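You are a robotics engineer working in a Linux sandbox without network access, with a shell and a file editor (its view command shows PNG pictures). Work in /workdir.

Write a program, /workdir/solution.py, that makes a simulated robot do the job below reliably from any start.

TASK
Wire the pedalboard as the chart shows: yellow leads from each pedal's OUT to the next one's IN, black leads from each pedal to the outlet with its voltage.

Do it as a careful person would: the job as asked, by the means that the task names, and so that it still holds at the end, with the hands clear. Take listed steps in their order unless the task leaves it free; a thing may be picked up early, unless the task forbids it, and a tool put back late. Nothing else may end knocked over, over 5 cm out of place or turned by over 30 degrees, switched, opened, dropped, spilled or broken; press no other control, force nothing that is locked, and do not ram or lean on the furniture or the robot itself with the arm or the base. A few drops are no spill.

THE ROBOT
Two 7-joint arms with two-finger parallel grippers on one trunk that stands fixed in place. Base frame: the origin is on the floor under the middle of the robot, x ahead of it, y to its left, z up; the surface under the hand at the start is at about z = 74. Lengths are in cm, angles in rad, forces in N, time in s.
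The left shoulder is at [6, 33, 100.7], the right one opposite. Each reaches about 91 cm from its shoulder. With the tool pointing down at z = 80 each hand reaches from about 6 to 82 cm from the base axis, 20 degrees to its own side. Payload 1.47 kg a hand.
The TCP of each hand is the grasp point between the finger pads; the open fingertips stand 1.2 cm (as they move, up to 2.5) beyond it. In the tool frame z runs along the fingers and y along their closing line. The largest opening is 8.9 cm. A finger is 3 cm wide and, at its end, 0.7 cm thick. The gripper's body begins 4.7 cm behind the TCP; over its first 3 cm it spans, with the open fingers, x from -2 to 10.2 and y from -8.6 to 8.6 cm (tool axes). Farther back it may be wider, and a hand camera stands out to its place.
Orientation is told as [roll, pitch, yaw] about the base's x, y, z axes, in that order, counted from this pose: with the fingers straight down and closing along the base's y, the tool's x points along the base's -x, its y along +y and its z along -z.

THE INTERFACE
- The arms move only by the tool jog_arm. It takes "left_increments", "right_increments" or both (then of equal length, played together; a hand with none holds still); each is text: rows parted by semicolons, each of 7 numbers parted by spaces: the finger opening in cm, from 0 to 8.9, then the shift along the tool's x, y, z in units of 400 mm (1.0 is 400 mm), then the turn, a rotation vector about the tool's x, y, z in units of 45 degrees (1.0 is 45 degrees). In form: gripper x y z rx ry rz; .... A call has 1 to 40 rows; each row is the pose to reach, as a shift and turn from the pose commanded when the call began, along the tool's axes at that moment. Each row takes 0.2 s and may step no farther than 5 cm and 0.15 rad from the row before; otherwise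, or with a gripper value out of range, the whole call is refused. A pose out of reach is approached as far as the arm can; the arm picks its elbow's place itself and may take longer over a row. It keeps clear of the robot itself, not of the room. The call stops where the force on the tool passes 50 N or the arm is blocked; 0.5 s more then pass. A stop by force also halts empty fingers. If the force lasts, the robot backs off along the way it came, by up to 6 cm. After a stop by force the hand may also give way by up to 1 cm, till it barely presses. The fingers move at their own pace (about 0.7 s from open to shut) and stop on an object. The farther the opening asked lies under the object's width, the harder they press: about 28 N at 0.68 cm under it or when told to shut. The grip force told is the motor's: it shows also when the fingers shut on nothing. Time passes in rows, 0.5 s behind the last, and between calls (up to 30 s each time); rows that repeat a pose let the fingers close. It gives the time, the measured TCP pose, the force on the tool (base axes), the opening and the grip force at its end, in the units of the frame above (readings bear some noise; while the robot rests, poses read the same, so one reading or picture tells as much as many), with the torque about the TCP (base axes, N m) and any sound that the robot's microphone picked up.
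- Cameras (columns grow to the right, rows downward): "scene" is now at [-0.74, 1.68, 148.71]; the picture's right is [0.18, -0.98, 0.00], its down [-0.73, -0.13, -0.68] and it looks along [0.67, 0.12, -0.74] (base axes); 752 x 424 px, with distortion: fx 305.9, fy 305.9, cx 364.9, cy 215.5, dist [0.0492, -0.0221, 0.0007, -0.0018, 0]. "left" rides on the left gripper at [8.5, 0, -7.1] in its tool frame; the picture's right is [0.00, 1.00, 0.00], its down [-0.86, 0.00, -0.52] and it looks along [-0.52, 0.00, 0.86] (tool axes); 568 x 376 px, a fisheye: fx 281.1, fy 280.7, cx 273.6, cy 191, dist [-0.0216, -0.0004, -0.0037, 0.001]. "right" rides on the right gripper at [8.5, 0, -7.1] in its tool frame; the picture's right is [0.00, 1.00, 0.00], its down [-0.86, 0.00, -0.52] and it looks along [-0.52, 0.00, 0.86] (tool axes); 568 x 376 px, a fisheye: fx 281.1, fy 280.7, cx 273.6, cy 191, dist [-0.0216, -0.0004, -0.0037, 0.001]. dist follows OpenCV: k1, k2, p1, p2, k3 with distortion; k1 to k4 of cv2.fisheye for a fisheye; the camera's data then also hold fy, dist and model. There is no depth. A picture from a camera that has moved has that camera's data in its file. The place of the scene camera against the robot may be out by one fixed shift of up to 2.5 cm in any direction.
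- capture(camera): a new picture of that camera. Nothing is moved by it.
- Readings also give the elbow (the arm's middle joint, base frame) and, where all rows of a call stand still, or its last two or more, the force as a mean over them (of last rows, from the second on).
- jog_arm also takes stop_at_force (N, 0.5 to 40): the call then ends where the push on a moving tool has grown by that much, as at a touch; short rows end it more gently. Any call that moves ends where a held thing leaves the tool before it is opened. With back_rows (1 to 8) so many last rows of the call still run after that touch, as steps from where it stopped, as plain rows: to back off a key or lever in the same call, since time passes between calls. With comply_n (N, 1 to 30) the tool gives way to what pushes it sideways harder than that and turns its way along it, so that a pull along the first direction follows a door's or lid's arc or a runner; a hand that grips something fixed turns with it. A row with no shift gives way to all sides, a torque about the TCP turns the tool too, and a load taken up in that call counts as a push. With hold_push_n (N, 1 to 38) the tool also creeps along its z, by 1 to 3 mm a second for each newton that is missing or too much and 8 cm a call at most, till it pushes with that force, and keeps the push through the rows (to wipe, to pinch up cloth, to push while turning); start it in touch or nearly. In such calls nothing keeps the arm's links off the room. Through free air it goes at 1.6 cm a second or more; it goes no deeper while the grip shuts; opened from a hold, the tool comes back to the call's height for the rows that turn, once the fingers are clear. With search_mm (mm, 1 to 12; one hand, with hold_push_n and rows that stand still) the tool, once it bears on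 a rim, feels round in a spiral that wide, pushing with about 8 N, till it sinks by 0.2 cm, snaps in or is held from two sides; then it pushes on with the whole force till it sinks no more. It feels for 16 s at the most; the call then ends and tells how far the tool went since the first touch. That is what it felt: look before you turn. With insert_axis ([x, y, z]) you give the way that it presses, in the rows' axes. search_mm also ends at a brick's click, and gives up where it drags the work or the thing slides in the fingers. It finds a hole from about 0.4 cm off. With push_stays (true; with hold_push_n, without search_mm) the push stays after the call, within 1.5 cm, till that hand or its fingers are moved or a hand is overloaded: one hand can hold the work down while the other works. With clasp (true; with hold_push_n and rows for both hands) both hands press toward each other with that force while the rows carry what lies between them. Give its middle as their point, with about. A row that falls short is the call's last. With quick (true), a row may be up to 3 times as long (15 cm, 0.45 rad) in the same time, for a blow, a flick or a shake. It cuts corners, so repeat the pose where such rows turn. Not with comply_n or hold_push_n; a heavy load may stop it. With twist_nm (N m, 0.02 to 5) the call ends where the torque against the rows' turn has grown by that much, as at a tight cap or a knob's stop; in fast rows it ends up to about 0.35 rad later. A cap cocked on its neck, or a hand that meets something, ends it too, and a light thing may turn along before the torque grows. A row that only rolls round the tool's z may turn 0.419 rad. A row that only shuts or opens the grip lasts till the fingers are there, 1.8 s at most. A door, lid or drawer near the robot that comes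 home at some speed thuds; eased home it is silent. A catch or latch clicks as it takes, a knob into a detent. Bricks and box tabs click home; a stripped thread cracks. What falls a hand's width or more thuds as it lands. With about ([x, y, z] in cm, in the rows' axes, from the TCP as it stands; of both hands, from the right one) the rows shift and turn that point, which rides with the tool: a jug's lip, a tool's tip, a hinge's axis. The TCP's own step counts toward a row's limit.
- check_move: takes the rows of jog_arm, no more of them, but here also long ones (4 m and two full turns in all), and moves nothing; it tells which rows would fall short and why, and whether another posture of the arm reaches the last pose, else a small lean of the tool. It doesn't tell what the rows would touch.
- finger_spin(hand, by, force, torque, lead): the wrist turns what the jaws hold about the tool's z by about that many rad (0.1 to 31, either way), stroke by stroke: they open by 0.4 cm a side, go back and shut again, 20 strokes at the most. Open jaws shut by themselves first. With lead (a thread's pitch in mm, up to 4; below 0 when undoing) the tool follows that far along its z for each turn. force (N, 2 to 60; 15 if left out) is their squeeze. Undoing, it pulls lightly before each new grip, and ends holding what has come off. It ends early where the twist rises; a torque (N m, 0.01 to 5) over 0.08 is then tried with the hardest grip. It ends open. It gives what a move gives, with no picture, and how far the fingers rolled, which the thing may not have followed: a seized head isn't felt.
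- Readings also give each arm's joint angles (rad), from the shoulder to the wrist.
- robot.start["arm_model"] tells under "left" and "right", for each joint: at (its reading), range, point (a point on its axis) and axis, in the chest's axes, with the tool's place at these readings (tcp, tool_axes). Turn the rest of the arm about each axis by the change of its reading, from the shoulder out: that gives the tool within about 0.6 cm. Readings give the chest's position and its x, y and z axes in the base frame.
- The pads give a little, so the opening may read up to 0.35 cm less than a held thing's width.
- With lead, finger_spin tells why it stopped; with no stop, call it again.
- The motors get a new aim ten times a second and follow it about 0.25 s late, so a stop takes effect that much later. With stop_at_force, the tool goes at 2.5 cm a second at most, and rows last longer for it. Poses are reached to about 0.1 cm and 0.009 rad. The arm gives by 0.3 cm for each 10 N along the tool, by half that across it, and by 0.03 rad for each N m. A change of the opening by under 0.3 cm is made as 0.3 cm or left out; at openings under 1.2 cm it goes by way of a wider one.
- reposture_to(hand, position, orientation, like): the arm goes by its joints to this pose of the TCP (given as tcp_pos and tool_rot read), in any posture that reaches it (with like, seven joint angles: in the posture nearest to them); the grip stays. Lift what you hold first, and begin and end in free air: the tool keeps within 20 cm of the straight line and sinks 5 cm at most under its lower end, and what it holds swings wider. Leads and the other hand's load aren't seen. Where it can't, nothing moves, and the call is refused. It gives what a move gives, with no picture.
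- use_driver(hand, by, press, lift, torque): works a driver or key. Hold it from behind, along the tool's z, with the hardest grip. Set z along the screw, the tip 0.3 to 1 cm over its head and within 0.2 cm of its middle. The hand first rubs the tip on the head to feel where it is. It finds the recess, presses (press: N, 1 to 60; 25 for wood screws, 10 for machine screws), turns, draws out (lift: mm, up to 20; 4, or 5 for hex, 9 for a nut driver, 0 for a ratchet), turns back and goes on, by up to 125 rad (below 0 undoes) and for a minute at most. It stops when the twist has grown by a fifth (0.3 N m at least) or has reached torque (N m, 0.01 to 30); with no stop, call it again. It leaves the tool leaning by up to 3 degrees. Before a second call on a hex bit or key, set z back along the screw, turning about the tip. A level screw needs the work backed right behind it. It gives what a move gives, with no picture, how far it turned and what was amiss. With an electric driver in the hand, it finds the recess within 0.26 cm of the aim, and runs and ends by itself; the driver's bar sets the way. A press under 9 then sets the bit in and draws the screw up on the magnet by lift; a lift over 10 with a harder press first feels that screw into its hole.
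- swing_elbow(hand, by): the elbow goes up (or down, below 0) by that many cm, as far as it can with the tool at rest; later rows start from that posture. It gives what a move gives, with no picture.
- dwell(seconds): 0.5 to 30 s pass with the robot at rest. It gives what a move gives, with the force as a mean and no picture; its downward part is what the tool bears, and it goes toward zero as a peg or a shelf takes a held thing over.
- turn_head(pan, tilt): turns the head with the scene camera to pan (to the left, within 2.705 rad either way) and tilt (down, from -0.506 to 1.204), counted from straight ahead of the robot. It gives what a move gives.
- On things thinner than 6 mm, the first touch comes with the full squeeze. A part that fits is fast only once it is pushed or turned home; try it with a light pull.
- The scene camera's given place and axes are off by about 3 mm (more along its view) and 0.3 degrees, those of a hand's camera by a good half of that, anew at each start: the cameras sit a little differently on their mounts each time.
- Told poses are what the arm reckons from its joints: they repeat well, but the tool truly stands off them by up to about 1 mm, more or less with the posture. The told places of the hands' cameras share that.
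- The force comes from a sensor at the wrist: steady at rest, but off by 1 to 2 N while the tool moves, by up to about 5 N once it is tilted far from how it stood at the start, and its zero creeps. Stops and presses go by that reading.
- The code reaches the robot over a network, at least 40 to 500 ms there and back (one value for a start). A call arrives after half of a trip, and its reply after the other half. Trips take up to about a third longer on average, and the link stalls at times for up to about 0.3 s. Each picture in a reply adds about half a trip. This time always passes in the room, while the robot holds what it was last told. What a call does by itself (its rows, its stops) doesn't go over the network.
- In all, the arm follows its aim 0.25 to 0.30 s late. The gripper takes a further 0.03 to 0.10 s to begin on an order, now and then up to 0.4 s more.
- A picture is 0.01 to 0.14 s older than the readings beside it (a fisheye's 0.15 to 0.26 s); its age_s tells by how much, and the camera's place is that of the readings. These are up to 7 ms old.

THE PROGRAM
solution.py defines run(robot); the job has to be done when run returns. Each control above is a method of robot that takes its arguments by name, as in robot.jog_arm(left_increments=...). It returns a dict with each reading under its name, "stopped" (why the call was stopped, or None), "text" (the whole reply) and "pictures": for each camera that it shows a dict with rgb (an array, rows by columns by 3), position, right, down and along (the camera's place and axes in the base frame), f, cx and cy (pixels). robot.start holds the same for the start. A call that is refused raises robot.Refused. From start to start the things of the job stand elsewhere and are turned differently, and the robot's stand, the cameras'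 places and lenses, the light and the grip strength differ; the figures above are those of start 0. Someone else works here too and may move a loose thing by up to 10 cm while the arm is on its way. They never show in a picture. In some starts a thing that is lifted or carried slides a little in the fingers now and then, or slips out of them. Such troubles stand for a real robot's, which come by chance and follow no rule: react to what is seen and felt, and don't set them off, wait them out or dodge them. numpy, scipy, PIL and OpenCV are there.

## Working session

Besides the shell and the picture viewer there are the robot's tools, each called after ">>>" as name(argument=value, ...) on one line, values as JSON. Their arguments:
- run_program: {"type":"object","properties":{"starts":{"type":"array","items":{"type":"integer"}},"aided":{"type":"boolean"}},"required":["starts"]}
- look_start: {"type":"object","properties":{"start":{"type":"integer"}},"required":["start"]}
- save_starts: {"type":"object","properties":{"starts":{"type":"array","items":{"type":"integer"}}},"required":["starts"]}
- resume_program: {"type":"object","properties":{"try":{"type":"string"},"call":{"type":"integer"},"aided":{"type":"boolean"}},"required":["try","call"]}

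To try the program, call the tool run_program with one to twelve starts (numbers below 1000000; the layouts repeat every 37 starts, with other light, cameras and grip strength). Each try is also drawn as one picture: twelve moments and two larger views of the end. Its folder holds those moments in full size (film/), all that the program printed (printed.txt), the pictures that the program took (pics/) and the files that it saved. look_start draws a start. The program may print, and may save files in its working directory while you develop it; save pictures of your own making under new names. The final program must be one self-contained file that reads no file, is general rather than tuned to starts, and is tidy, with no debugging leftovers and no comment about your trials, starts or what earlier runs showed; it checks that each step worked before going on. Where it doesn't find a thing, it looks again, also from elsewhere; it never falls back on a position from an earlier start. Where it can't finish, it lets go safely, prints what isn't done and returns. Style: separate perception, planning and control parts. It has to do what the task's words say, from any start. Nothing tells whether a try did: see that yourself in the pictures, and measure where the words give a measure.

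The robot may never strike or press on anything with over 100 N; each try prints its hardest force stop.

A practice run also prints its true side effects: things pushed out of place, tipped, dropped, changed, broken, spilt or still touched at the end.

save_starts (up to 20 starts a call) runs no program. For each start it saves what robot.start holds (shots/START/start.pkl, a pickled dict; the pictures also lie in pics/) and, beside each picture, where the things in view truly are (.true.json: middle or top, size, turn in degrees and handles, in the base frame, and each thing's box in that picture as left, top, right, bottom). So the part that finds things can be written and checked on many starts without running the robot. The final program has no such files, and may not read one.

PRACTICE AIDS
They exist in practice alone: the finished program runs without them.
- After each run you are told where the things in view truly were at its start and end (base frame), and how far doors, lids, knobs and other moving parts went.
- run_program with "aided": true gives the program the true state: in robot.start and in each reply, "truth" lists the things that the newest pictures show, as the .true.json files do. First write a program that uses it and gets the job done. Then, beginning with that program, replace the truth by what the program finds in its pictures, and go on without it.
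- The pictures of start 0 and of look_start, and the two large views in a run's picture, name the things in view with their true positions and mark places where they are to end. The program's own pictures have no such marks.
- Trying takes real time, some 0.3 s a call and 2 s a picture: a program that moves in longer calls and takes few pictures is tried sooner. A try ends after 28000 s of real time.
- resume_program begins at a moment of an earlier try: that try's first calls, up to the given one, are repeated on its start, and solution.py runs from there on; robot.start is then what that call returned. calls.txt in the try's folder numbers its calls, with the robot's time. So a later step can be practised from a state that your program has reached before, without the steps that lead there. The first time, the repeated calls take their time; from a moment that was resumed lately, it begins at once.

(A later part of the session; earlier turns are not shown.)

```bash
cd /workdir && cat src/50_job.py
```

```text
# --------------------------------------------------------------------- the job


class Job:
    """Wires the chart lead by lead: one hand takes a plug to its socket while the other holds the board down."""
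    ROUNDS, TRIES = 3, 14

    def __init__(self, robot):
        self.sounds = set()
        self.arms = {hand: Arm(robot, hand, self.sounds) for hand in HANDS}
        self.parked = set()
        self.board = self.table = None
        self.taken, self.snapped = set(), set()
        self.bystanders = {link: [] for link in CHART}
        self.misses, self.tugs = [], []

    # ---- moving about

    def go(self, arm, pose):
        """Bring this empty hand to a pose above the table, with the other one out of the way."""
        self.park(self.other(arm))
        self.parked.discard(arm.hand)
        arm.withdraw()
        above = within_reach(arm.shoulder, pose.risen(max(pose.at[2] - TABLE_Z, TRAVEL_RISE)))
        return arm.travel(above)

    def park(self, arm):
        if arm.hand not in self.parked:
            arm.withdraw()
            arm.travel(Pose(arm.shoulder + [30.0, 19.0 * arm.side, 3.0], 0.5 * arm.side, 0.2))
            self.parked.add(arm.hand)

    def other(self, arm):
        return self.arms[HANDS[1 - HANDS.index(arm.hand)]]

    def nearest_arm(self, point):
        return min(self.arms.values(), key=lambda arm: np.linalg.norm(point - arm.shoulder))

    # ---- looking

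    def look_from(self, pose):
        """The nearer arm, and its view from this pose."""
        arm = self.nearest_arm(pose.at)
        self.go(arm, pose)
        pose = within_reach(arm.shoulder, pose)
        if arm.opening < WIDE or not arm.is_at(pose):
            arm.move(pose, pose, opening=WIDE)
        return arm, arm.look()

    def find_board(self):
        looks = []
        for x, y in ((52, 30), (52, -15), (62, 8), (42, 8), (60, 45), (60, -35)):
            looks.append(self.look_from(Pose(np.array([x, y, TABLE_Z + 26.0]), 0.0, 0.55)))
            rough = spot_board([view for _, view in looks]) if len(looks) > 1 else None
            if rough and any([self.track_board(*look, rough) for look in looks]):
                return True
        return False

    def track_board(self, arm, view, guess=None):
        """Take the board's pose from this arm's view, if it shows it."""
        fit = fit_board(view, guess or self.board)
        log('BOARD', fit and np.array([fit[0].x, fit[0].y, 100 * fit[0].heading]), fit and fit[1])  #DEV
        if fit:
            self.board = fit[0]
            arm.setbacks.append(fit[1])
        return bool(fit)

    def survey(self, u, v):
        _, view = self.look_from(Pose(self.board.point(u, v, 25.5), self.board.heading, 0.33))
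        self.table = TableMap(view, self.board)
        return self.table

    def loose_plugs(self, table, kind):
        """The plugs in the view that are not the seated ones."""
        seated = table.view.flatten(np.reshape([table.board.point(u, SOCKETS[socket], SOCKET_RISE)
                                                for socket in self.taken for u in (-1.3, -2.6)], (-1, 3)), table.Z)
        return [plug for plug in table.plugs(kind)
                if np.all(np.linalg.norm(seated - plug.middle, axis=1) > (1.2 if plug.score > 0.85 else 2.0))]

    def best_grasp(self, table, plug, socket):
        grasps = [plan_grasp(table, plug, socket, arm, self.taken) for arm in self.arms.values()]
        grasps = [grasp for grasp in grasps if grasp]
        for grasp in grasps:
            grasp.cost += 0.004 * np.linalg.norm(plug.middle - self.arms[grasp.hand].shoulder) + self.missed(plug)
        return min(grasps, key=lambda grasp: grasp.cost, default=None)

    def missed(self, plug):
        return sum(plug.is_like(miss) for miss in self.misses)

    # ---- one lead

    def wire(self, link):
        """Seat both ends of one lead; a lead whose second end keeps failing is drawn out and begun anew."""
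        failures = 0
        for _ in range(self.TRIES):
            if 'pop' in self.sounds:
                self.secure(link)
            empty = [socket for socket in link.sockets if socket not in self.taken]
            log('LINK', link.sockets, 'attempt', _, 'empty', empty); log_state(self)  #DEV
            if not empty:
                return
            anchor = next(iter(set(link.sockets) - set(empty)), None)
            if not anchor:
                self.first_end(link)
            elif failures < 5:
                failures += 1
                self.second_end(link, anchor, empty[0])
            else:
                failures = 0
                self.begin_anew(link, anchor)

    def first_end(self, link):
        """Take a loose lead of the right kind and put one of its plugs in."""
        side, patch = np.sign(link.place), link.kind is PATCH
        spots = [(-21, link.place), (-21, link.place + 16), (-21, link.place - 16)] if patch else [(-16, 29 * side)]
        for u, v in spots + [(-22, 26 * side), (-8, 34 * side), (-20, 0), (-16, -29 * side)]:
            table = self.survey(u, v)
            plugs = [plug for plug in self.loose_plugs(table, link.kind) if plug.score > 0.65]
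            choices = [self.rate_first(table, link, plug, plugs) for plug in plugs if plug.range < 48]
            choices = sorted(filter(None, choices), key=lambda choice: choice[0])
            if choices:
                break
        else:
            self.find_board()
            return
        cost, plug, twin, grasp, hooked = choices[0]
        log('FIRST', len(plugs), np.array(table.board.local(plug.middle)), plug.heading, 'twin', twin and np.array(table.board.local(twin.middle)), 'cost', cost, grasp and (grasp.hand, grasp.socket, grasp.crowding, grasp.direct), [round(float(c[0]), 1) for c in choices])  #DEV
        self.bystanders[link] = [other for other in plugs if other not in (plug, twin)]
        if not grasp or self.missed(plug) > 1:
            path, _ = table.follow(link.kind, plug.tail, plug.heading + np.pi)
            leashes = BOOT + BARREL / 2 + 0.5 * np.arange(len(path))
            if self.tug(table, link.kind, path, leashes, shifted_lays(table, plug, path)) or not grasp:
                return
        self.place(grasp, None, hooked)

    def rate_first(self, table, link, plug, plugs):
        """The cost of beginning the link with this plug; with it the plug, its twin, the grasp and if it is hooked.

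        A lead lies in a U. If the turn to its socket opens the U, the twin stays on the bare table;
        if it closes it, the twin swings round toward the board.
        """
        twin = find_twin(table, plug, plugs)
        unfinished = any(len(self.taken & set(other.sockets)) == 1 for other in CHART if other.kind is link.kind)
        if unfinished and not twin:
            return None
        twin_side = np.sign((twin.middle - plug.middle) @ ahead(plug.heading + np.pi / 2)) if twin else 0.0
        socket = link.sockets[1] if link.kind is PATCH and twin_side > 0 else link.sockets[0]
        grasp = self.best_grasp(table, plug, socket)
        hooked = may_be_hooked(table, (plug, twin))
        v = table.board.local(plug.middle)[1]
        cost = -0.06 * v if link.kind is PATCH else -0.1 * v * np.sign(link.place)
        cost += 1.0 * hooked + 2.0 * (not twin) + 3.0 * ramp(plug.score, 0.85, 0.65)
        if grasp:
            cost += grasp.cost + 2.0 * ramp(twin_side * (table.board.heading - grasp.pose.heading), 0.3, 1.2)
        return cost + 8.0 * (not grasp), plug, twin, grasp, hooked

    def second_end(self, link, anchor, socket):
        """Put in the other plug of the lead that is seated in the anchor socket."""
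        kind = link.kind
        table, path, plug = self.find_mate(link, anchor)
        grasp = plug and self.best_grasp(table, plug, socket)
        log('  grasp', grasp and (grasp.hand, grasp.crowding, grasp.direct, grasp.cost))  #DEV
        if not grasp or self.missed(plug) > (grasp.crowding < 2 * CROWDED):
            arcs = np.linspace(0, kind.cord, len(path)) if plug else 0.5 * np.arange(len(path))
            lays = swung_lays(table.board, kind, anchor, path, arcs)
            if self.tug(table, kind, path, kind.cord + BOOT + BARREL / 2 - arcs, lays) or not grasp:
                return
        self.place(grasp, table.board.tail(anchor), False)

    def find_mate(self, link, anchor):
        """Look for the other end of the seated lead: gives a view, the cord's path in it, and the plug or None.

        A plug is the mate if the cord leads to it far better than to any other loose plug,
        or, failing that in all views, if it is the only plug in the cord's reach that is not accounted for.
        """
        kind, v, guesses = link.kind, SOCKETS[anchor], []
        for u, shift in ((-20, 3 if kind is PATCH else 9), (-12, 16), (-23, -10), (-26, 8)):
            table = self.survey(u, v + np.sign(v) * shift)
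            tail, plugs = table.board.tail(anchor), self.loose_plugs(table, kind)
            near = [plug for plug in plugs if np.linalg.norm(plug.tail - tail) < kind.cord + 2]
            shown, reached = table.follow(kind, tail, table.board.heading + np.pi, near)
            guesses.append((40 - 0.25 * len(shown), table, shown, None))
            strays = []
            for plug, (cost, path) in zip(near, reached):
                rival = min([25.0, *cord_costs(table, plug, plugs).values()])
                unmoved = any(plug.is_like(other) for other in self.bystanders[link])
                log('  MATE?', np.array(table.board.local(plug.middle)), plug.heading, 'score', plug.score, 'cost', cost, 'rival', rival, unmoved)  #DEV
                if rival - cost - 10 * unmoved > 10:
                    return table, path, plug
                if rival > 18 and not unmoved:
                    strays.append((cost, path, plug))
            expected = sum(np.linalg.norm(other.tail - tail) < kind.cord + 2 for other in self.bystanders[link])
            clear = [plug for plug in near if plug.score > 0.75]
            for cost, path, plug in strays:
                sole = [stray for *_, stray in strays if stray in clear] == [plug] and len(clear) > expected
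                if sole or cost < 22:
                    guesses.append((min(cost, 22) - 10 * sole, table, path if cost < 60 else shown, plug if sole else None))
            log('SECOND shown', len(shown) / 2, 'expected', expected, [(round(float(g[0]), 1), bool(g[3])) for g in guesses])  #DEV
        if min(guess[0] for guess in guesses) > 36:
            self.find_board()
        return min(guesses, key=lambda guess: guess[0])[1:]

    # ---- one plug

    def place(self, grasp, tether, hooked):
        """Pick the plug up and seat it; tether is where its cord's other end is fast, if it is."""
        arm = self.arms[grasp.hand]
        held = self.pick(arm, grasp)
        if not held:
            self.misses.append(grasp.plug)
            arm.withdraw()
        elif grasp.direct:
            self.deliver(arm, held, grasp.socket, tether, hooked)
        else:
            self.set_down(arm, held, grasp.socket, tether)

    def deliver(self, arm, held, socket, tether, hooked):
        """Take the held plug to its socket and seat it; else lay it down and see whether the board has moved."""
        if self.carry(arm, held, socket, tether, hooked):
            view = arm.look()
            seen = self.check_hold(arm, held, view)
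            if not seen:
                arm.let_go(held.kind)
                return
            if self.track_board(arm, view) and self.insert(arm, seen, socket):
                return
        self.set_down(arm, held, socket, tether)
        self.find_board()

    def pick(self, arm, grasp):
        """Look again from just above the plug, then take it; gives the hold, or None."""
        self.go(arm, grasp.pose)
        if not arm.move(grasp.pose.risen(HOVER_RISE), opening=2.8):
            return None
        table = TableMap(arm.look(), self.board)
        plugs = [plug for plug in table.plugs(grasp.plug.kind) if plug.is_like(grasp.plug, 1.6)]
        close = plugs and plan_grasp(table, plugs[0], grasp.socket, arm, self.taken)
        log('HOVER', plugs and (plugs[0].shoulder - grasp.plug.shoulder, round(plugs[0].heading - grasp.plug.heading, 2), round(plugs[0].score, 2)), close and (close.crowding, close.opening, close.pose.tilt))  #DEV
        if not close or (close.crowding > CROWDED and not self.missed(grasp.plug)):
            return None
        plug, pose = close.plug, close.pose
        pose.heading = grasp.pose.heading + wrap(pose.heading - grasp.pose.heading)
        arm.move(pose.moved(5.0 * UP), pose.moved(2.0 * UP), opening=close.opening, step=2.5)
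        if arm.lower(pose) > 0.3:
            return None
        arm.grip(0.0)
        shoulder = (plug.shoulder - arm.pose.at) @ arm.axes
        held = Held(plug.kind, np.array([shoulder[0], arm.camera_bias, shoulder[2]]), arm.pose.tilt)
        held = self.check_hold(arm, held, arm.look())
        if not held or not 1.72 < held.shoulder[0] < 3.0:
            arm.let_go(plug.kind)
            return None
        return held

    @staticmethod
    def check_hold(arm, held, view):
        """The hold as this view of the hand's camera shows it, or None if the plug is not in the fingers."""
        seen = abs(arm.gap - 2 * held.kind.radius) < 0.25 and measure_held(view, held)
        log('HOLD', arm.gap, held.shoulder, np.array(seen))  #DEV
        if not seen:
            return None
        arm.sightings.append(held.shoulder[1] + seen[1])
        shoulder = held.shoulder + seen[0] * held.way
        shoulder[1] = arm.camera_bias
        return Held(held.kind, shoulder, held.tilt)

    def carry(self, arm, held, socket, tether, hooked):
        """Take the held plug to just before and above its socket, ready to stop if the cord snags."""
        board, start = self.board, arm.pose
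        (u, v), goal = board.local(start.at), SOCKETS[socket]
        before = held.pose_for(board.point(-held.kind.pin - 2.6, goal, CARRY_RISE), board.heading)
        path = [start.risen(before.at[2] - TABLE_Z)]
        if hooked:
            back = path[0].moved(-max(u + 21, 0) * ahead(board.heading))
            path += [within_reach(arm.shoulder, back.risen(33.0)), within_reach(arm.shoulder, back)]
        elif u > -7:
            path.append(path[0].moved(-(u + 8) * ahead(board.heading)))
        if tether is None:
            path.append(held.pose_for(board.point(-11, goal, CARRY_RISE), board.heading))
        log('CARRY hooked', hooked)  #DEV
        return arm.move(*path, before, step=0.5, stop_at_force=5.0 if tether is not None else 8.0)

    def insert(self, arm, held, socket):
        """Seat the held plug while the other hand holds the board down; False if it is still in the fingers."""
        self.sounds.discard('snap')
        entered = self.steady(self.other(arm), socket) and self.enter(arm, held, socket)
        if entered:
            self.taken.add(socket)
            self.seat(arm, held, socket)
            arm.let_go(held.kind)
        self.park(self.other(arm))
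        return entered

    def steady(self, helper, socket):
        self.parked.discard(helper.hand)
        for pose in plan_steadying(self.board, socket, helper.shoulder)[:2]:
            log('STEADY', np.array(self.board.local(pose.at)), pose.heading, pose.tilt)  #DEV
            helper.withdraw()
            helper.travel(within_reach(helper.shoulder, pose.risen(TRAVEL_RISE)))
            if helper.touch_down(pose):
                return True
        return False

    def push(self, arm, home, kind, force):
        """Push the plug toward home with the board held down, unless it has snapped in already."""
        helper = self.other(arm)
        if 'snap' not in self.sounds:
            helper.press_down(-ahead(home.heading))
            arm.push_home(home, kind.pin, force)
            helper.relax()
        log('INSERT', self.sounds, 'off', arm.pose.at - home.at, 'tilt', arm.pose.tilt - home.tilt, 'yaw', arm.pose.heading - home.heading)  #DEV

    def enter(self, arm, held, socket):
        """Push the pin into the socket, feeling round for its mouth if need be; else come away and give False."""
        board, pin = self.board, held.kind.pin
        inward, home = ahead(board.heading), held.pose_for(board.socket(socket), board.heading)
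        near = home.moved(-(pin + 0.6) * inward)
        arm.move(near.risen(arm.pose.at[2] - TABLE_Z), step=2.0)
        for search in (0, 4, 8):
            arm.move(near, step=0.5, stop_at_force=8.0)
            if not arm.is_at(near):
                break
            arm.settle(near)
            arm.move(home.moved(-0.4 * pin * inward), step=0.2, stop_at_force=7.0)
            if search:
                arm.jog([arm.pose] * 3, hold_push_n=9, search_mm=search, insert_axis=held.way.tolist(),
                        about=(held.shoulder + pin * held.way).tolist())
            self.push(arm, home, held.kind, 32.0)
            if 'snap' in self.sounds or (home.at - arm.pose.at) @ inward < pin - 0.35:
                return True
            arm.move(arm.pose.moved(-0.8 * inward), step=0.5)
        arm.move(arm.pose.moved(-1.0 * inward), arm.pose.moved(-1.0 * inward + 4.0 * UP), step=1.5)
        return False

    def seat(self, arm, held, socket):
        """Until the entered plug has snapped in, look again, grip it anew and push harder."""
        kind, helper = held.kind, self.other(arm)
        held = hold_for(kind, held.tilt, GRIP_BACK - 0.2, arm.camera_bias)
        for force in (36.0, 42.0, 46.0):
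            if 'snap' in self.sounds:
                break
            arm.grip(2 * kind.radius + 0.7)
            if not self.track_board(arm, arm.look()):
                self.track_board(helper, helper.look())
            home = held.pose_for(self.board.socket(socket), self.board.heading)
            arm.move(home.moved(-0.6 * ahead(home.heading)), step=1.0)
            arm.rest = arm.read('force')
            arm.grip(0.0)
            if arm.gap < kind.radius:
                self.taken.discard(socket)
                return
            self.push(arm, home, kind, force)
        if 'snap' in self.sounds:
            self.snapped.add(socket)

    def set_down(self, arm, held, socket, tether):
        """Lay the held plug on bare table, where a hand that reaches its socket can take it anew."""
        board = self.board
        shoulders = [arm.shoulder, self.nearest_arm(board.socket(socket)).shoulder]
        spot = plan_set_down(self.table, arm.pose.at, shoulders, tether is not None and (tether, held.kind.cord - 7))
        log('SETDOWN', np.array(board.local(spot)))  #DEV
        pose = held.pose_for(spot + 1.3 * ahead(board.heading) + held.kind.radius * UP, board.heading)
        height = CARRY_RISE + FINGER_REACH
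        arm.move(arm.pose.risen(height), pose.risen(height), step=0.5, stop_at_force=8.0)
        arm.lower(arm.pose.risen(pose.at[2] - TABLE_Z + 0.1), 5.0)
        arm.let_go(held.kind)

    def tug(self, table, kind, path, leashes, lays):
        """Bring a plug that can't be taken where it lies onto bare table, by its cord; False if there is no way."""
        def cost(tug):
            return tug.cost + sum(1.5 * (np.linalg.norm(tug.pinch.at - old.pinch.at) < 2.5)
                                  + 1.5 * (np.linalg.norm(tug.goal.at - old.goal.at) < 4.0) for old in self.tugs)

        tug = min((tug for arm in self.arms.values()
                   for tug in plan_tugs(table, kind, path, leashes, lays, arm, self.taken)), key=cost, default=None)
        log('TUG', tug and (tug.hand, np.array(table.board.local(tug.pinch.at)), np.array(table.board.local(tug.goal.at)), tug.pinch.heading, tug.goal.heading, tug.cost))  #DEV
        if not tug:
            return False
        self.tugs.append(tug)
        arm = self.arms[tug.hand]
        self.go(arm, tug.pinch)
        arm.move(tug.pinch.risen(HOVER_RISE), opening=2.2)
        shift = TableMap(arm.look(), self.board).cord_beside(kind, tug.pinch.risen(kind.cord_radius).at, tug.pinch.heading)
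        log('  SHIFT', shift)  #DEV
        if shift is not None and arm.lower(tug.pinch.moved(shift - 0.15 * UP), 3.0) < 1.5:
            arm.grip(0.0)
            arm.move(arm.pose.risen(4.5), tug.goal.risen(4.5), tug.goal.moved(0.4 * UP), step=0.5, stop_at_force=5.0)
            arm.grip(3.5)
        arm.withdraw()
        return True

    # ---- seated plugs

    def reach_for(self, socket, kind):
        """Bring open fingers round the plug in this socket, and the other hand onto the board; gives arm and hold."""
        arm = self.nearest_arm(self.board.socket(socket))
        held = hold_for(kind, 0.1, GRIP_BACK, arm.camera_bias)
        above = held.pose_for(self.board.point(-4.0, SOCKETS[socket], CARRY_RISE + 2.0), self.board.heading)
        self.go(arm, above)
        arm.move(above, opening=2 * kind.radius + 0.9)
        if self.track_board(arm, arm.look()) and self.steady(self.other(arm), socket):
            pose = held.pose_for(self.board.point(-0.2, SOCKETS[socket], SOCKET_RISE), self.board.heading)
            arm.move(pose.risen(arm.pose.at[2] - TABLE_Z))
            if arm.lower(pose) < 0.3:
                return arm, held
        return arm, None

    def secure(self, link):
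        """After a plug was heard to come loose: see which are left, and push those of this lead home again."""
        self.sounds.clear()
        self.inspect()
        for socket in sorted(self.taken & set(link.sockets)):
            self.sounds.discard('snap')
            arm, held = self.reach_for(socket, link.kind)
            if held:
                self.seat(arm, held, socket)
            arm.let_go(link.kind)

    def begin_anew(self, link, anchor):
        """Draw the seated plug out, lift its lead free of whatever holds it, and seat it again."""
        arm, held = self.reach_for(anchor, link.kind)
        helper, inward = self.other(arm), ahead(self.board.heading)
        log('ANEW', anchor, bool(held))  #DEV
        if held:
            arm.grip(0.0)
            helper.press_down(inward)
            arm.move(arm.pose.moved(-(link.kind.pin + 2.0) * inward), step=0.4)
            helper.relax()
            held = self.check_hold(arm, held, arm.look())
        self.park(helper)
        if held:
            self.sounds.clear()
            self.taken.discard(anchor)
            self.snapped.discard(anchor)
            self.deliver(arm, held, anchor, None, True)
        else:
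            arm.let_go(link.kind)

    # ---- the whole board

    def inspect(self):
        """Look down on the row of plugs, and strike off those that two views show to be missing."""
        for place in (17.0, 0.0, -17.0):
            missing = [(socket, link.kind) for link in CHART for socket in link.sockets
                       if socket in self.taken and abs(SOCKETS[socket] - place) < 8.5]
            for u, rise in ((-6.5, 16.0), (-4.0, 20.0)):
                if missing:
                    arm, view = self.look_from(Pose(self.board.point(u, place, rise), self.board.heading, 0.55))
                    if not self.track_board(arm, view):
                        self.find_board()
                    missing = [(socket, kind) for socket, kind in missing if not shows_seated(view, self.board, socket, kind)]
                    log('NOT SEATED', missing) if missing else 0  #DEV
            self.taken -= {socket for socket, _ in missing}

    def left_over(self):
        return [link for link in CHART if not self.taken >= set(link.sockets)]

    def run(self):
        if self.board or self.find_board():
            for _ in range(self.ROUNDS):
                for link in self.left_over():
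                    self.wire(link)
                self.inspect()
                if not self.left_over():
                    break
        else:
            print('The pedalboard was not found.')
        for arm in self.arms.values():
            self.park(arm)
        for link in self.left_over():
            print(f'Not done: the {link.kind.name} lead from {link.sockets[0]} to {link.sockets[1]}.')
        for socket in sorted(self.taken - self.snapped):
            print(f'The plug in {socket} was not heard to snap home.')


def run(robot):
    Job(robot).run()
```

```bash
cd /workdir && cat src/20_table.py src/40_control.py
```

```text
def disc(radius):
    size = 2 * int(round(radius)) + 1
    return cv2.getStructuringElement(cv2.MORPH_ELLIPSE, (size, size))


def ramp(value, low, high):
    return np.clip((value - low) / (high - low), 0, 1)


def masked_blur(image, mask, sigma):
    """The image smoothed over the masked pixels alone, and carried on into the gaps between them."""
    total, weight = 0.0, 1e-12
    for scale, share in ((1, 1.0), (4, 0.02), (16, 1e-4)):
        small = [cv2.resize(layer, None, fx=1 / (2 * scale), fy=1 / (2 * scale), interpolation=cv2.INTER_AREA)
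                 for layer in (image * mask, mask)]
        blurred = [cv2.resize(cv2.GaussianBlur(layer, (0, 0), sigma / 2), image.shape[::-1]) for layer in small]
        total, weight = total + share * blurred[0], weight + share * blurred[1]
    return total / weight


class TableMap:
    """What one view shows of the leads, laid flat at the height of a lying plug."""
    SCALE = 8
    Z = TABLE_Z + 0.55

    def __init__(self, view, board):
        self.view, self.board = view, board
        span = min(1.4 * (view.position[2] - TABLE_Z), 42)
        self.grid = level_grid(*(view.position[:2, None] + [-span, span]).ravel(), self.Z, self.SCALE)
        self.origin = self.grid[0, 0]
        self.rgb = view.sample(self.grid)
        self.seen = (view.sample(self.grid, view.open_pixels()) > 0.99) & ~self._behind_board()
        self._classify()

    def cells(self, points):
        return (points[..., :2] - self.origin[:2]) * self.SCALE

    def read(self, layer, points, outside=0.0):
        cells = np.moveaxis(self.cells(points), -1, 0)
        return ndimage.map_coordinates(layer, cells, np.float32, order=1, cval=outside)

    def colour(self, kind):
        return self.yellow if kind is PATCH else self.black

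    def _behind_board(self):
        corners = box_corners((-0.5, BOARD_DEPTH), (-BOARD_HALF - 0.1, BOARD_HALF + 0.1), (1.4, 3.0))
        cases = box_corners((-0.1, BOARD_DEPTH), (-BOARD_HALF + 1.2, BOARD_HALF - 1.2), (PEDAL_RISE + 0.2,))
        flat = self.view.flatten(self.board.point(*np.r_[corners, cases].T), self.Z)
        hidden = np.zeros(self.grid.shape[:2], np.uint8)
        cv2.fillConvexPoly(hidden, cv2.convexHull(np.round(self.cells(flat)[:, ::-1]).astype(np.int32)), 1)
        return hidden > 0

    def _find_top(self, blank):
        """The table top: the hull of the large blank patches."""
        count, labels, stats, _ = cv2.connectedComponentsWithStats(blank.astype(np.uint8))
        large = np.flatnonzero(stats[1:, cv2.CC_STAT_AREA] > 60 * self.SCALE ** 2) + 1
        top = np.zeros(blank.shape, np.uint8)
        if len(large):
            cv2.fillConvexPoly(top, cv2.convexHull(cv2.findNonZero(np.isin(labels, large).astype(np.uint8))), 1)
        return top > 0

    def _classify(self):
        """Split the picture into table top, yellow, black and bare metal, each from 0 to 1."""
        red, green, blue = cv2.split(cv2.GaussianBlur(self.rgb, (0, 0), 0.6))
        u, v = self.board.local(self.grid)
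        tint = cv2.GaussianBlur((blue - red) / (blue + red + 20), (0, 0), 1.2)
        sure = self.seen & (u > -22) & (abs(v) < 42)
        usual_tint, usual_blue = (np.median(layer[sure if sure.sum() > 500 else self.seen]) for layer in (tint, blue))
        blank = self.seen & (tint > 0.35 * usual_tint) & (blue > 0.35 * usual_blue)
        blank = cv2.morphologyEx(blank.astype(np.uint8), cv2.MORPH_OPEN, disc(3))
        self.top = self._find_top(blank)
        inner = (cv2.erode(blank, disc(2)) * self.top).astype(np.float32)
        light, warmth = (masked_blur(layer, inner, self.SCALE) + 1e-3 for layer in (green, red / (blue + 5)))

        on, bright = self.seen & self.top, green / light
        self.yellow = ramp(((red + green) / 2 - blue) / light, 0.0, 0.5) * on
        plain = ramp(self.yellow, 0.5, 0.1) * on
        grey = ramp(red / (blue + 5) / warmth, 1.1, 1.3) * plain
        self.black = ramp(bright, 0.78, 0.52) * plain
        self.metal = np.maximum(grey * ramp(bright, 0.62, 0.88), ramp(bright, 1.15, 1.35) * plain)
        self.pin = np.maximum(self.metal, 0.8 * np.maximum(grey, self.black))
        self.dark_line = ramp(cv2.morphologyEx(np.minimum(bright, 1), cv2.MORPH_BLACKHAT, disc(4)), 0.1, 0.28) * plain
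        self.thing = np.maximum(self.yellow, np.maximum(self.black, self.metal))

    def _plug_score(self, kind, shoulders, headings):
        """How well a plug of this kind fits at each of these places, at most 1."""
        way, side = ahead(headings), ahead(headings + np.pi / 2)

        def mean(layer, alongs, acrosses):
            spots = np.array(list(itertools.product(alongs, acrosses)))
            points = shoulders[..., None, :] + spots[:, :1] * way[..., None, :] + spots[:, 1:] * side[..., None, :]
            return self.read(layer, points).mean(-1)

        colour, body = self.colour(kind), (-0.45, -1.0, -1.6, -2.2)
        barrel = mean(colour, body, (-kind.radius + 0.2, 0, kind.radius - 0.2))
        beside = mean(colour, body, (-kind.radius - 0.3, kind.radius + 0.3))
        shine, pins = (self.pin, np.linspace(0.5, 2.7, 5)) if kind is PATCH else (self.metal, (0.3, 0.5, 0.7))
        pin = mean(shine, pins, (-0.1, 0.1)) - 0.5 * mean(shine, pins, (-0.7, 0.7))
        boot = mean(self.black, (-3.1, -3.4), (-0.08, 0.08)) - 0.6 * mean(self.black, (-3.3, -3.6), (-0.7, 0.7))
        front = mean(colour, (0.6, 0.85), (-0.45, 0, 0.45))
        fit = 0.3 * barrel - 0.2 * beside + 0.45 * np.minimum(pin / 0.65, 1) + 0.25 * boot - 0.15 * front
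        return fit - 1.5 * np.maximum(0.75 - barrel, 0) - np.maximum(0.2 - pin, 0)

    def plugs(self, kind):
        """The loose plugs of this kind."""
        kernel = disc(0.75 * kind.radius * self.SCALE).astype(np.float32)
        thick = cv2.filter2D(self.colour(kind), -1, kernel / kernel.sum()) > 0.7
        middles = self.grid[::2, ::2][thick[::2, ::2]]
        if not len(middles):
            return []
        headings = np.radians(np.arange(0, 360, 10.0))
        shoulders = middles[:, None] + ahead(headings) * BARREL / 2
        scores = self._plug_score(kind, shoulders, np.broadcast_to(headings, shoulders.shape[:2]))
        turns, scores = scores.argmax(1), scores.max(1)
        found = []
        while scores.max() > 0.35:
            best = scores.argmax()
            plug = self._refine(kind, shoulders[best, turns[best]], headings[turns[best]])
            scores[np.linalg.norm(middles - middles[best], axis=1) < 1.0] = 0
            if plug.score > 0.5 and not any(plug.overlaps(other) for other in found):
                found.append(plug)
        return found

    def _refine(self, kind, shoulder, heading):
        middle = shoulder - ahead(heading) * BARREL / 2
        moves = box_corners(*[np.arange(-2, 3)] * 3)
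        for step in (0.16, 0.07):
            middles = middle + moves * [step, step, 0]
            headings = heading + moves[:, 2] * step / 2
            scores = self._plug_score(kind, middles + ahead(headings) * BARREL / 2, headings)
            weight = np.exp((scores - scores.max()) / 0.012)
            middle, heading = weight @ middles / weight.sum(), weight @ headings / weight.sum()
        middle = self.view.flatten(middle, TABLE_Z + kind.radius)
        return Plug(kind, middle + ahead(heading) * BARREL / 2, wrap(heading), scores.max(),
                    np.linalg.norm(middle - self.view.position))

    def crowding(self, centre, heading, inner, outer, shift):
        """The share of the strips beside this line, where the fingers land and close, that is not bare table."""
        acrosses = np.r_[np.linspace(inner, outer + shift, 7), -np.linspace(inner, outer - shift, 7)]
        spots = np.array(list(itertools.product(np.linspace(-PAD_HALF, PAD_HALF, 17), acrosses)))
        points = centre + spots[:, :1] * ahead(heading) + spots[:, 1:] * ahead(heading + np.pi / 2)
        return np.mean(self.read(self.thing, points) > 0.55)

    def cord_beside(self, kind, point, heading):
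        """The shift from this place onto the cord that runs by it with this heading, or None."""
        shifts = np.outer(np.linspace(-1.2, 1.2, 49), ahead(heading + np.pi / 2))
        points = self.view.flatten(point + shifts[:, None] + np.outer(np.linspace(-0.8, 0.8, 9), ahead(heading)), self.Z)
        cover = ndimage.gaussian_filter1d(self.read(self.colour(kind), points).mean(1), 3)
        best = np.argmax(cover - 0.2 * np.linalg.norm(shifts, axis=1))
        return shifts[best] if cover[best] > 0.3 else None

    def room(self):
        """For each cell, how far it is from the nearest lead and from the table's edge."""
        leads = cv2.morphologyEx((np.maximum(self.yellow, self.black) > 0.55).astype(np.uint8), cv2.MORPH_OPEN, disc(1))
        top = np.pad(self.top.astype(np.uint8), 1)
        return (cv2.distanceTransform(1 - leads, cv2.DIST_L2, 3) / self.SCALE,
                cv2.distanceTransform(top, cv2.DIST_L2, 3)[1:-1, 1:-1] / self.SCALE)

    def follow(self, kind, start, heading, plugs=()):
        """Follow a cord from start, by a beam search for a smooth path along its colour.

        Gives the path as far as the cord shows, and for each of the plugs the cost and the path of reaching it.
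        """
        step, turns = 0.5, np.linspace(-0.45, 0.45, 11)
        near_yellow = cv2.dilate(self.yellow, disc(2))
        evidence = (np.maximum(self.yellow, 0.41 * self.black) if kind is PATCH
                    else np.maximum(np.maximum(self.black, self.dark_line) * (1 - 0.5 * near_yellow), 0.41 * near_yellow))
        misfit = np.where(self.seen & self.top, 1 - np.minimum(cv2.blur(evidence, (2, 2), anchor=(0, 0)) / 0.75, 1), 0.45)
        shifts = np.linspace(-0.4, 0.4, 5)
        paths = (self.view.flatten(start, self.Z) + shifts[:, None] * ahead(heading + np.pi / 2))[:, None]
        headings, bends, costs = np.full(5, float(heading)), np.zeros(5), shifts ** 2
        shown, gain, reached = paths[2], 0.0, [(np.inf, None)] * len(plugs)
        for count in range(1, int(1.25 * kind.cord / step)):
            parents, bend = np.repeat(np.arange(len(costs)), len(turns)), np.tile(turns, len(costs))
            way = headings[parents] + bend
            ends = paths[parents, -1] + step * ahead(way)
            astray = self.read(misfit, ends, 0.45)
            cost = costs[parents] + astray + 2.0 * bend ** 2 + 2.0 * (bend - bends[parents]) ** 2
            order, grain = np.argsort(cost), np.where(astray > 0.44, 2.0, 1.0)[:, None]
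            keys = (np.round(np.c_[ends[:, :2] / 0.25, way / 0.15] / grain) * grain)[order] @ [1e7, 1e3, 1]
            kept = order[np.sort(np.unique(keys, return_index=True)[1])[:900]]
            paths = np.concatenate([paths[parents[kept]], ends[kept, None]], 1)
            headings, bends, costs = way[kept], bend[kept], cost[kept]
            if 0.35 * count - costs[0] > gain and count * step < 1.1 * kind.cord:
                shown, gain = paths[0], 0.35 * count - costs[0]
            for k, plug in enumerate(plugs):
                miss = np.linalg.norm(paths[:, -1, :2] - plug.tail[:2], axis=1)
                total = (costs + (miss / 0.6) ** 2 + (wrap(headings - plug.heading) / 0.6) ** 2
                         + ((count * step - kind.cord) / 3.5) ** 2)
                if total.min() < reached[k][0]:
                    reached[k] = total.min(), paths[total.argmin()]
        return shown, reached
# --------------------------------------------------------------------- control


class Arm:
    """One arm with its gripper and its camera; what the robot hears goes into the shared set of sounds."""
    MOST_ROWS, MOST_TURN = 40, 0.14

    def __init__(self, robot, hand, sounds):
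        self.robot, self.hand, self.sounds = robot, hand, sounds
        self.side = 1 if hand == 'left' else -1
        self.shoulder = np.array(robot.start['chest position']) + [6.0, 33.0 * self.side, 0.0]
        self.reading, self.opening = robot.start, WIDE
        self.turn = -np.pi * self.side
        self.sightings, self.setbacks = [0.0], [0.0]
        self.aim, self.rest = None, 0.0

    def read(self, name):
        return np.array(self.reading[f'{self.hand}_{name}'], float)

    def listen(self, reply):
        self.sounds.update(sound for sound in ('snap', 'pop') if sound in str(reply.get('heard')))
        return reply

    @property
    def axes(self):
        return tool_axes(self.read('tool_rot'))

    @property
    def pose(self):
        """The measured pose; its heading counts whole turns of the wrist."""
        x = self.axes[:, 0]
        return Pose(self.read('tcp_pos'), self.turn + wrap(bearing(x) - self.turn), np.arcsin(x[2]))

    @property
    def gap(self):
        return float(self.read('finger_gap'))

    @property
    def camera_bias(self):
        """How far to the side of the fingers' middle this camera shows the plugs held there."""
        return float(np.median(self.sightings))

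    def look(self):
        picture = self.listen(self.robot.capture(camera=self.hand))['pictures'][self.hand]
        keep(self, picture)  #DEV
        return View(picture, self.read('tcp_pos'), self.axes, self.gap, np.median(self.setbacks))

    def play(self, targets, **options):
        """Play one row for each target (place, axes); True unless the call was stopped."""
        at, axes = self.aim or (self.read('tcp_pos'), self.axes)
        rows = []
        for place, turned in targets:
            shift = axes.T @ (place - at) / 40
            turn = Rotation.from_matrix(axes.T @ turned).as_rotvec() / (np.pi / 4)
            rows.append(' '.join(f'{value:.6f}' for value in (self.opening, *shift, *turn)))
        self.reading = self.listen(self.robot.jog_arm(**{f'{self.hand}_increments': '; '.join(rows)}, **options))
        self.aim = None
        return not self.reading['stopped']

    def jog(self, poses, **options):
        """Play one row for each pose; True unless the call was stopped."""
        whole = self.play([(pose.at, pose.axes) for pose in poses], **options)
        at, heading = self.read('tcp_pos'), bearing(self.axes[:, 0])
        self.turn = min(poses, key=lambda p: np.linalg.norm(p.at - at) + 10 * abs(wrap(p.heading - heading))).heading
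        told(self, 'jog', len(poses), poses[-1], options)  #DEV
        return whole

    def nudge(self, shift, turn=np.zeros(3), shares=(1.0, 1.0)):
        """Shift and turn the aim, which a loaded arm falls short of; True unless the call was stopped."""
        at, axes = self.aim or (self.read('tcp_pos'), self.axes)
        aims = [(at + share * shift, Rotation.from_rotvec(share * turn).as_matrix() @ axes) for share in shares]
        if self.play(aims):
            self.aim = aims[-1]
        told(self, 'nudge', len(aims), Pose(aims[-1][0], 0.0), {})  #DEV
        return bool(self.aim)

    def relax(self):
        """Stop pushing, and stay in place."""
        if self.aim:
            self.jog([self.pose.moved(share * (self.aim[0] - self.pose.at)) for share in (0.5, 0.0, 0.0)])

    def move(self, *waypoints, opening=None, step=4.0, **options):
        """Go through the waypoints in straight lines; True if the last one was reached."""
        self.opening = self.opening if opening is None else opening
        poses, last = [], self.pose
        for goal in waypoints:
            turn = np.hypot(goal.heading - last.heading, goal.tilt - last.tilt)
            count = int(np.ceil(max(np.linalg.norm(goal.at - last.at) / step, turn / self.MOST_TURN, 1)))
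            poses += [last.toward(goal, k / count) for k in range(1, count + 1)]
            last = goal
        for first in range(0, len(poses), self.MOST_ROWS):
            if not self.jog(poses[first:first + self.MOST_ROWS], **options):
                return False
        return self.is_at(last)

    def is_at(self, pose, within=0.5):
        now = self.pose
        return np.linalg.norm(now.at - pose.at) < within and abs(now.heading - pose.heading) < 0.05

    def grip(self, opening):
        self.move(self.pose, opening=opening)

    def travel(self, pose):
        """Take the empty hand to a pose well above the table, with the elbow up and the wrist unwound."""
        azimuth = bearing(pose.at - self.shoulder)
        roll = np.clip(pose.heading - azimuth, -3.0, 3.0)
        like = [-self.side * azimuth, 0.3, 0.0, 2.0, 0.0, 0.7, self.side * roll]
        try:
            self.reading = self.listen(self.robot.reposture_to(
                hand=self.hand, position=pose.at.tolist(), like=like,
                orientation=[0.0, pose.tilt, float(wrap(pose.heading + np.pi))]))
        except self.robot.Refused as why:
            log('REFUSED', why); _CALLS[0] += 1  #DEV
            return self.move(pose)
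        self.turn = pose.heading
        told(self, 'travel', 0, pose, {})  #DEV
        return self.is_at(pose)

    def settle(self, pose):
        """Take out what the last move left over, and note the force at rest."""
        for _ in range(2):
            if np.linalg.norm(self.pose.at - pose.at) > 0.1:
                self.jog([pose])
        self.rest = self.read('force')

    def lower(self, pose, force=8.0):
        """Come down to the pose, feeling over the last stretch; gives how far above it the hand ended."""
        if self.pose.at[2] > pose.at[2] + 2.5:
            self.move(pose.moved(2.0 * UP), step=2.5)
        self.move(pose, step=0.5, stop_at_force=force)
        return self.pose.at[2] - pose.at[2]

    def withdraw(self):
        """Take the fingers straight up clear of the board, and open them wide there so that no cord stays caught."""
        pose = self.pose
        if pose.at[2] < TABLE_Z + CLEAR_RISE - 0.5:
            pose = pose.risen(CLEAR_RISE)
            self.move(pose)
        if pose.at[2] < TABLE_Z + TRAVEL_RISE - 0.5:
            self.move(pose, within_reach(self.shoulder, pose.risen(TRAVEL_RISE)), opening=WIDE, step=2.5)

    def let_go(self, kind):
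        self.grip(2 * kind.radius + 0.7)
        self.withdraw()

    def touch_down(self, pose):
        """Set the shut fingers down at this pose; True if something bears them there."""
        self.move(pose.moved(3.0 * UP), opening=0.0, step=2.5)
        return abs(self.lower(pose.moved(-0.7 * UP), 4.0) - 0.7) < 0.6

    def press_down(self, backward):
        """Press with 25 to 35 N on what the fingers rest on, drawing a little backward, until relaxed."""
        way = 0.21 * (backward - ahead(self.pose.heading)) - UP
        return any(self.nudge(depth * way / np.linalg.norm(way), shares=(0.5, 1.0, 1.0)) for depth in (3.25, 2.6))

    def push_home(self, home, pin, most):
        """Push the plug on in small steps, straight and giving way to side loads, until it snaps in or sticks."""
        way = ahead(home.heading)
        for _ in range(16):
            force = self.read('force') - self.rest
            push, short = -force @ way, (home.at - self.pose.at) @ way
            log('  PUSH', short, force, self.pose.tilt - home.tilt, self.pose.heading - home.heading, self.gap, 'other', np.array(self.reading[('left' if self.side < 0 else 'right') + '_force']))  #DEV
            if 'snap' in self.sounds or short < -0.8 or push > (most if short < pin - 0.35 else 14.0):
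                break
            straighten = 0.7 * Rotation.from_matrix(home.axes @ self.axes.T).as_rotvec()
            if not self.nudge(0.4 * way + (force + push * way) / 22, straighten):
                break
        self.relax()
```

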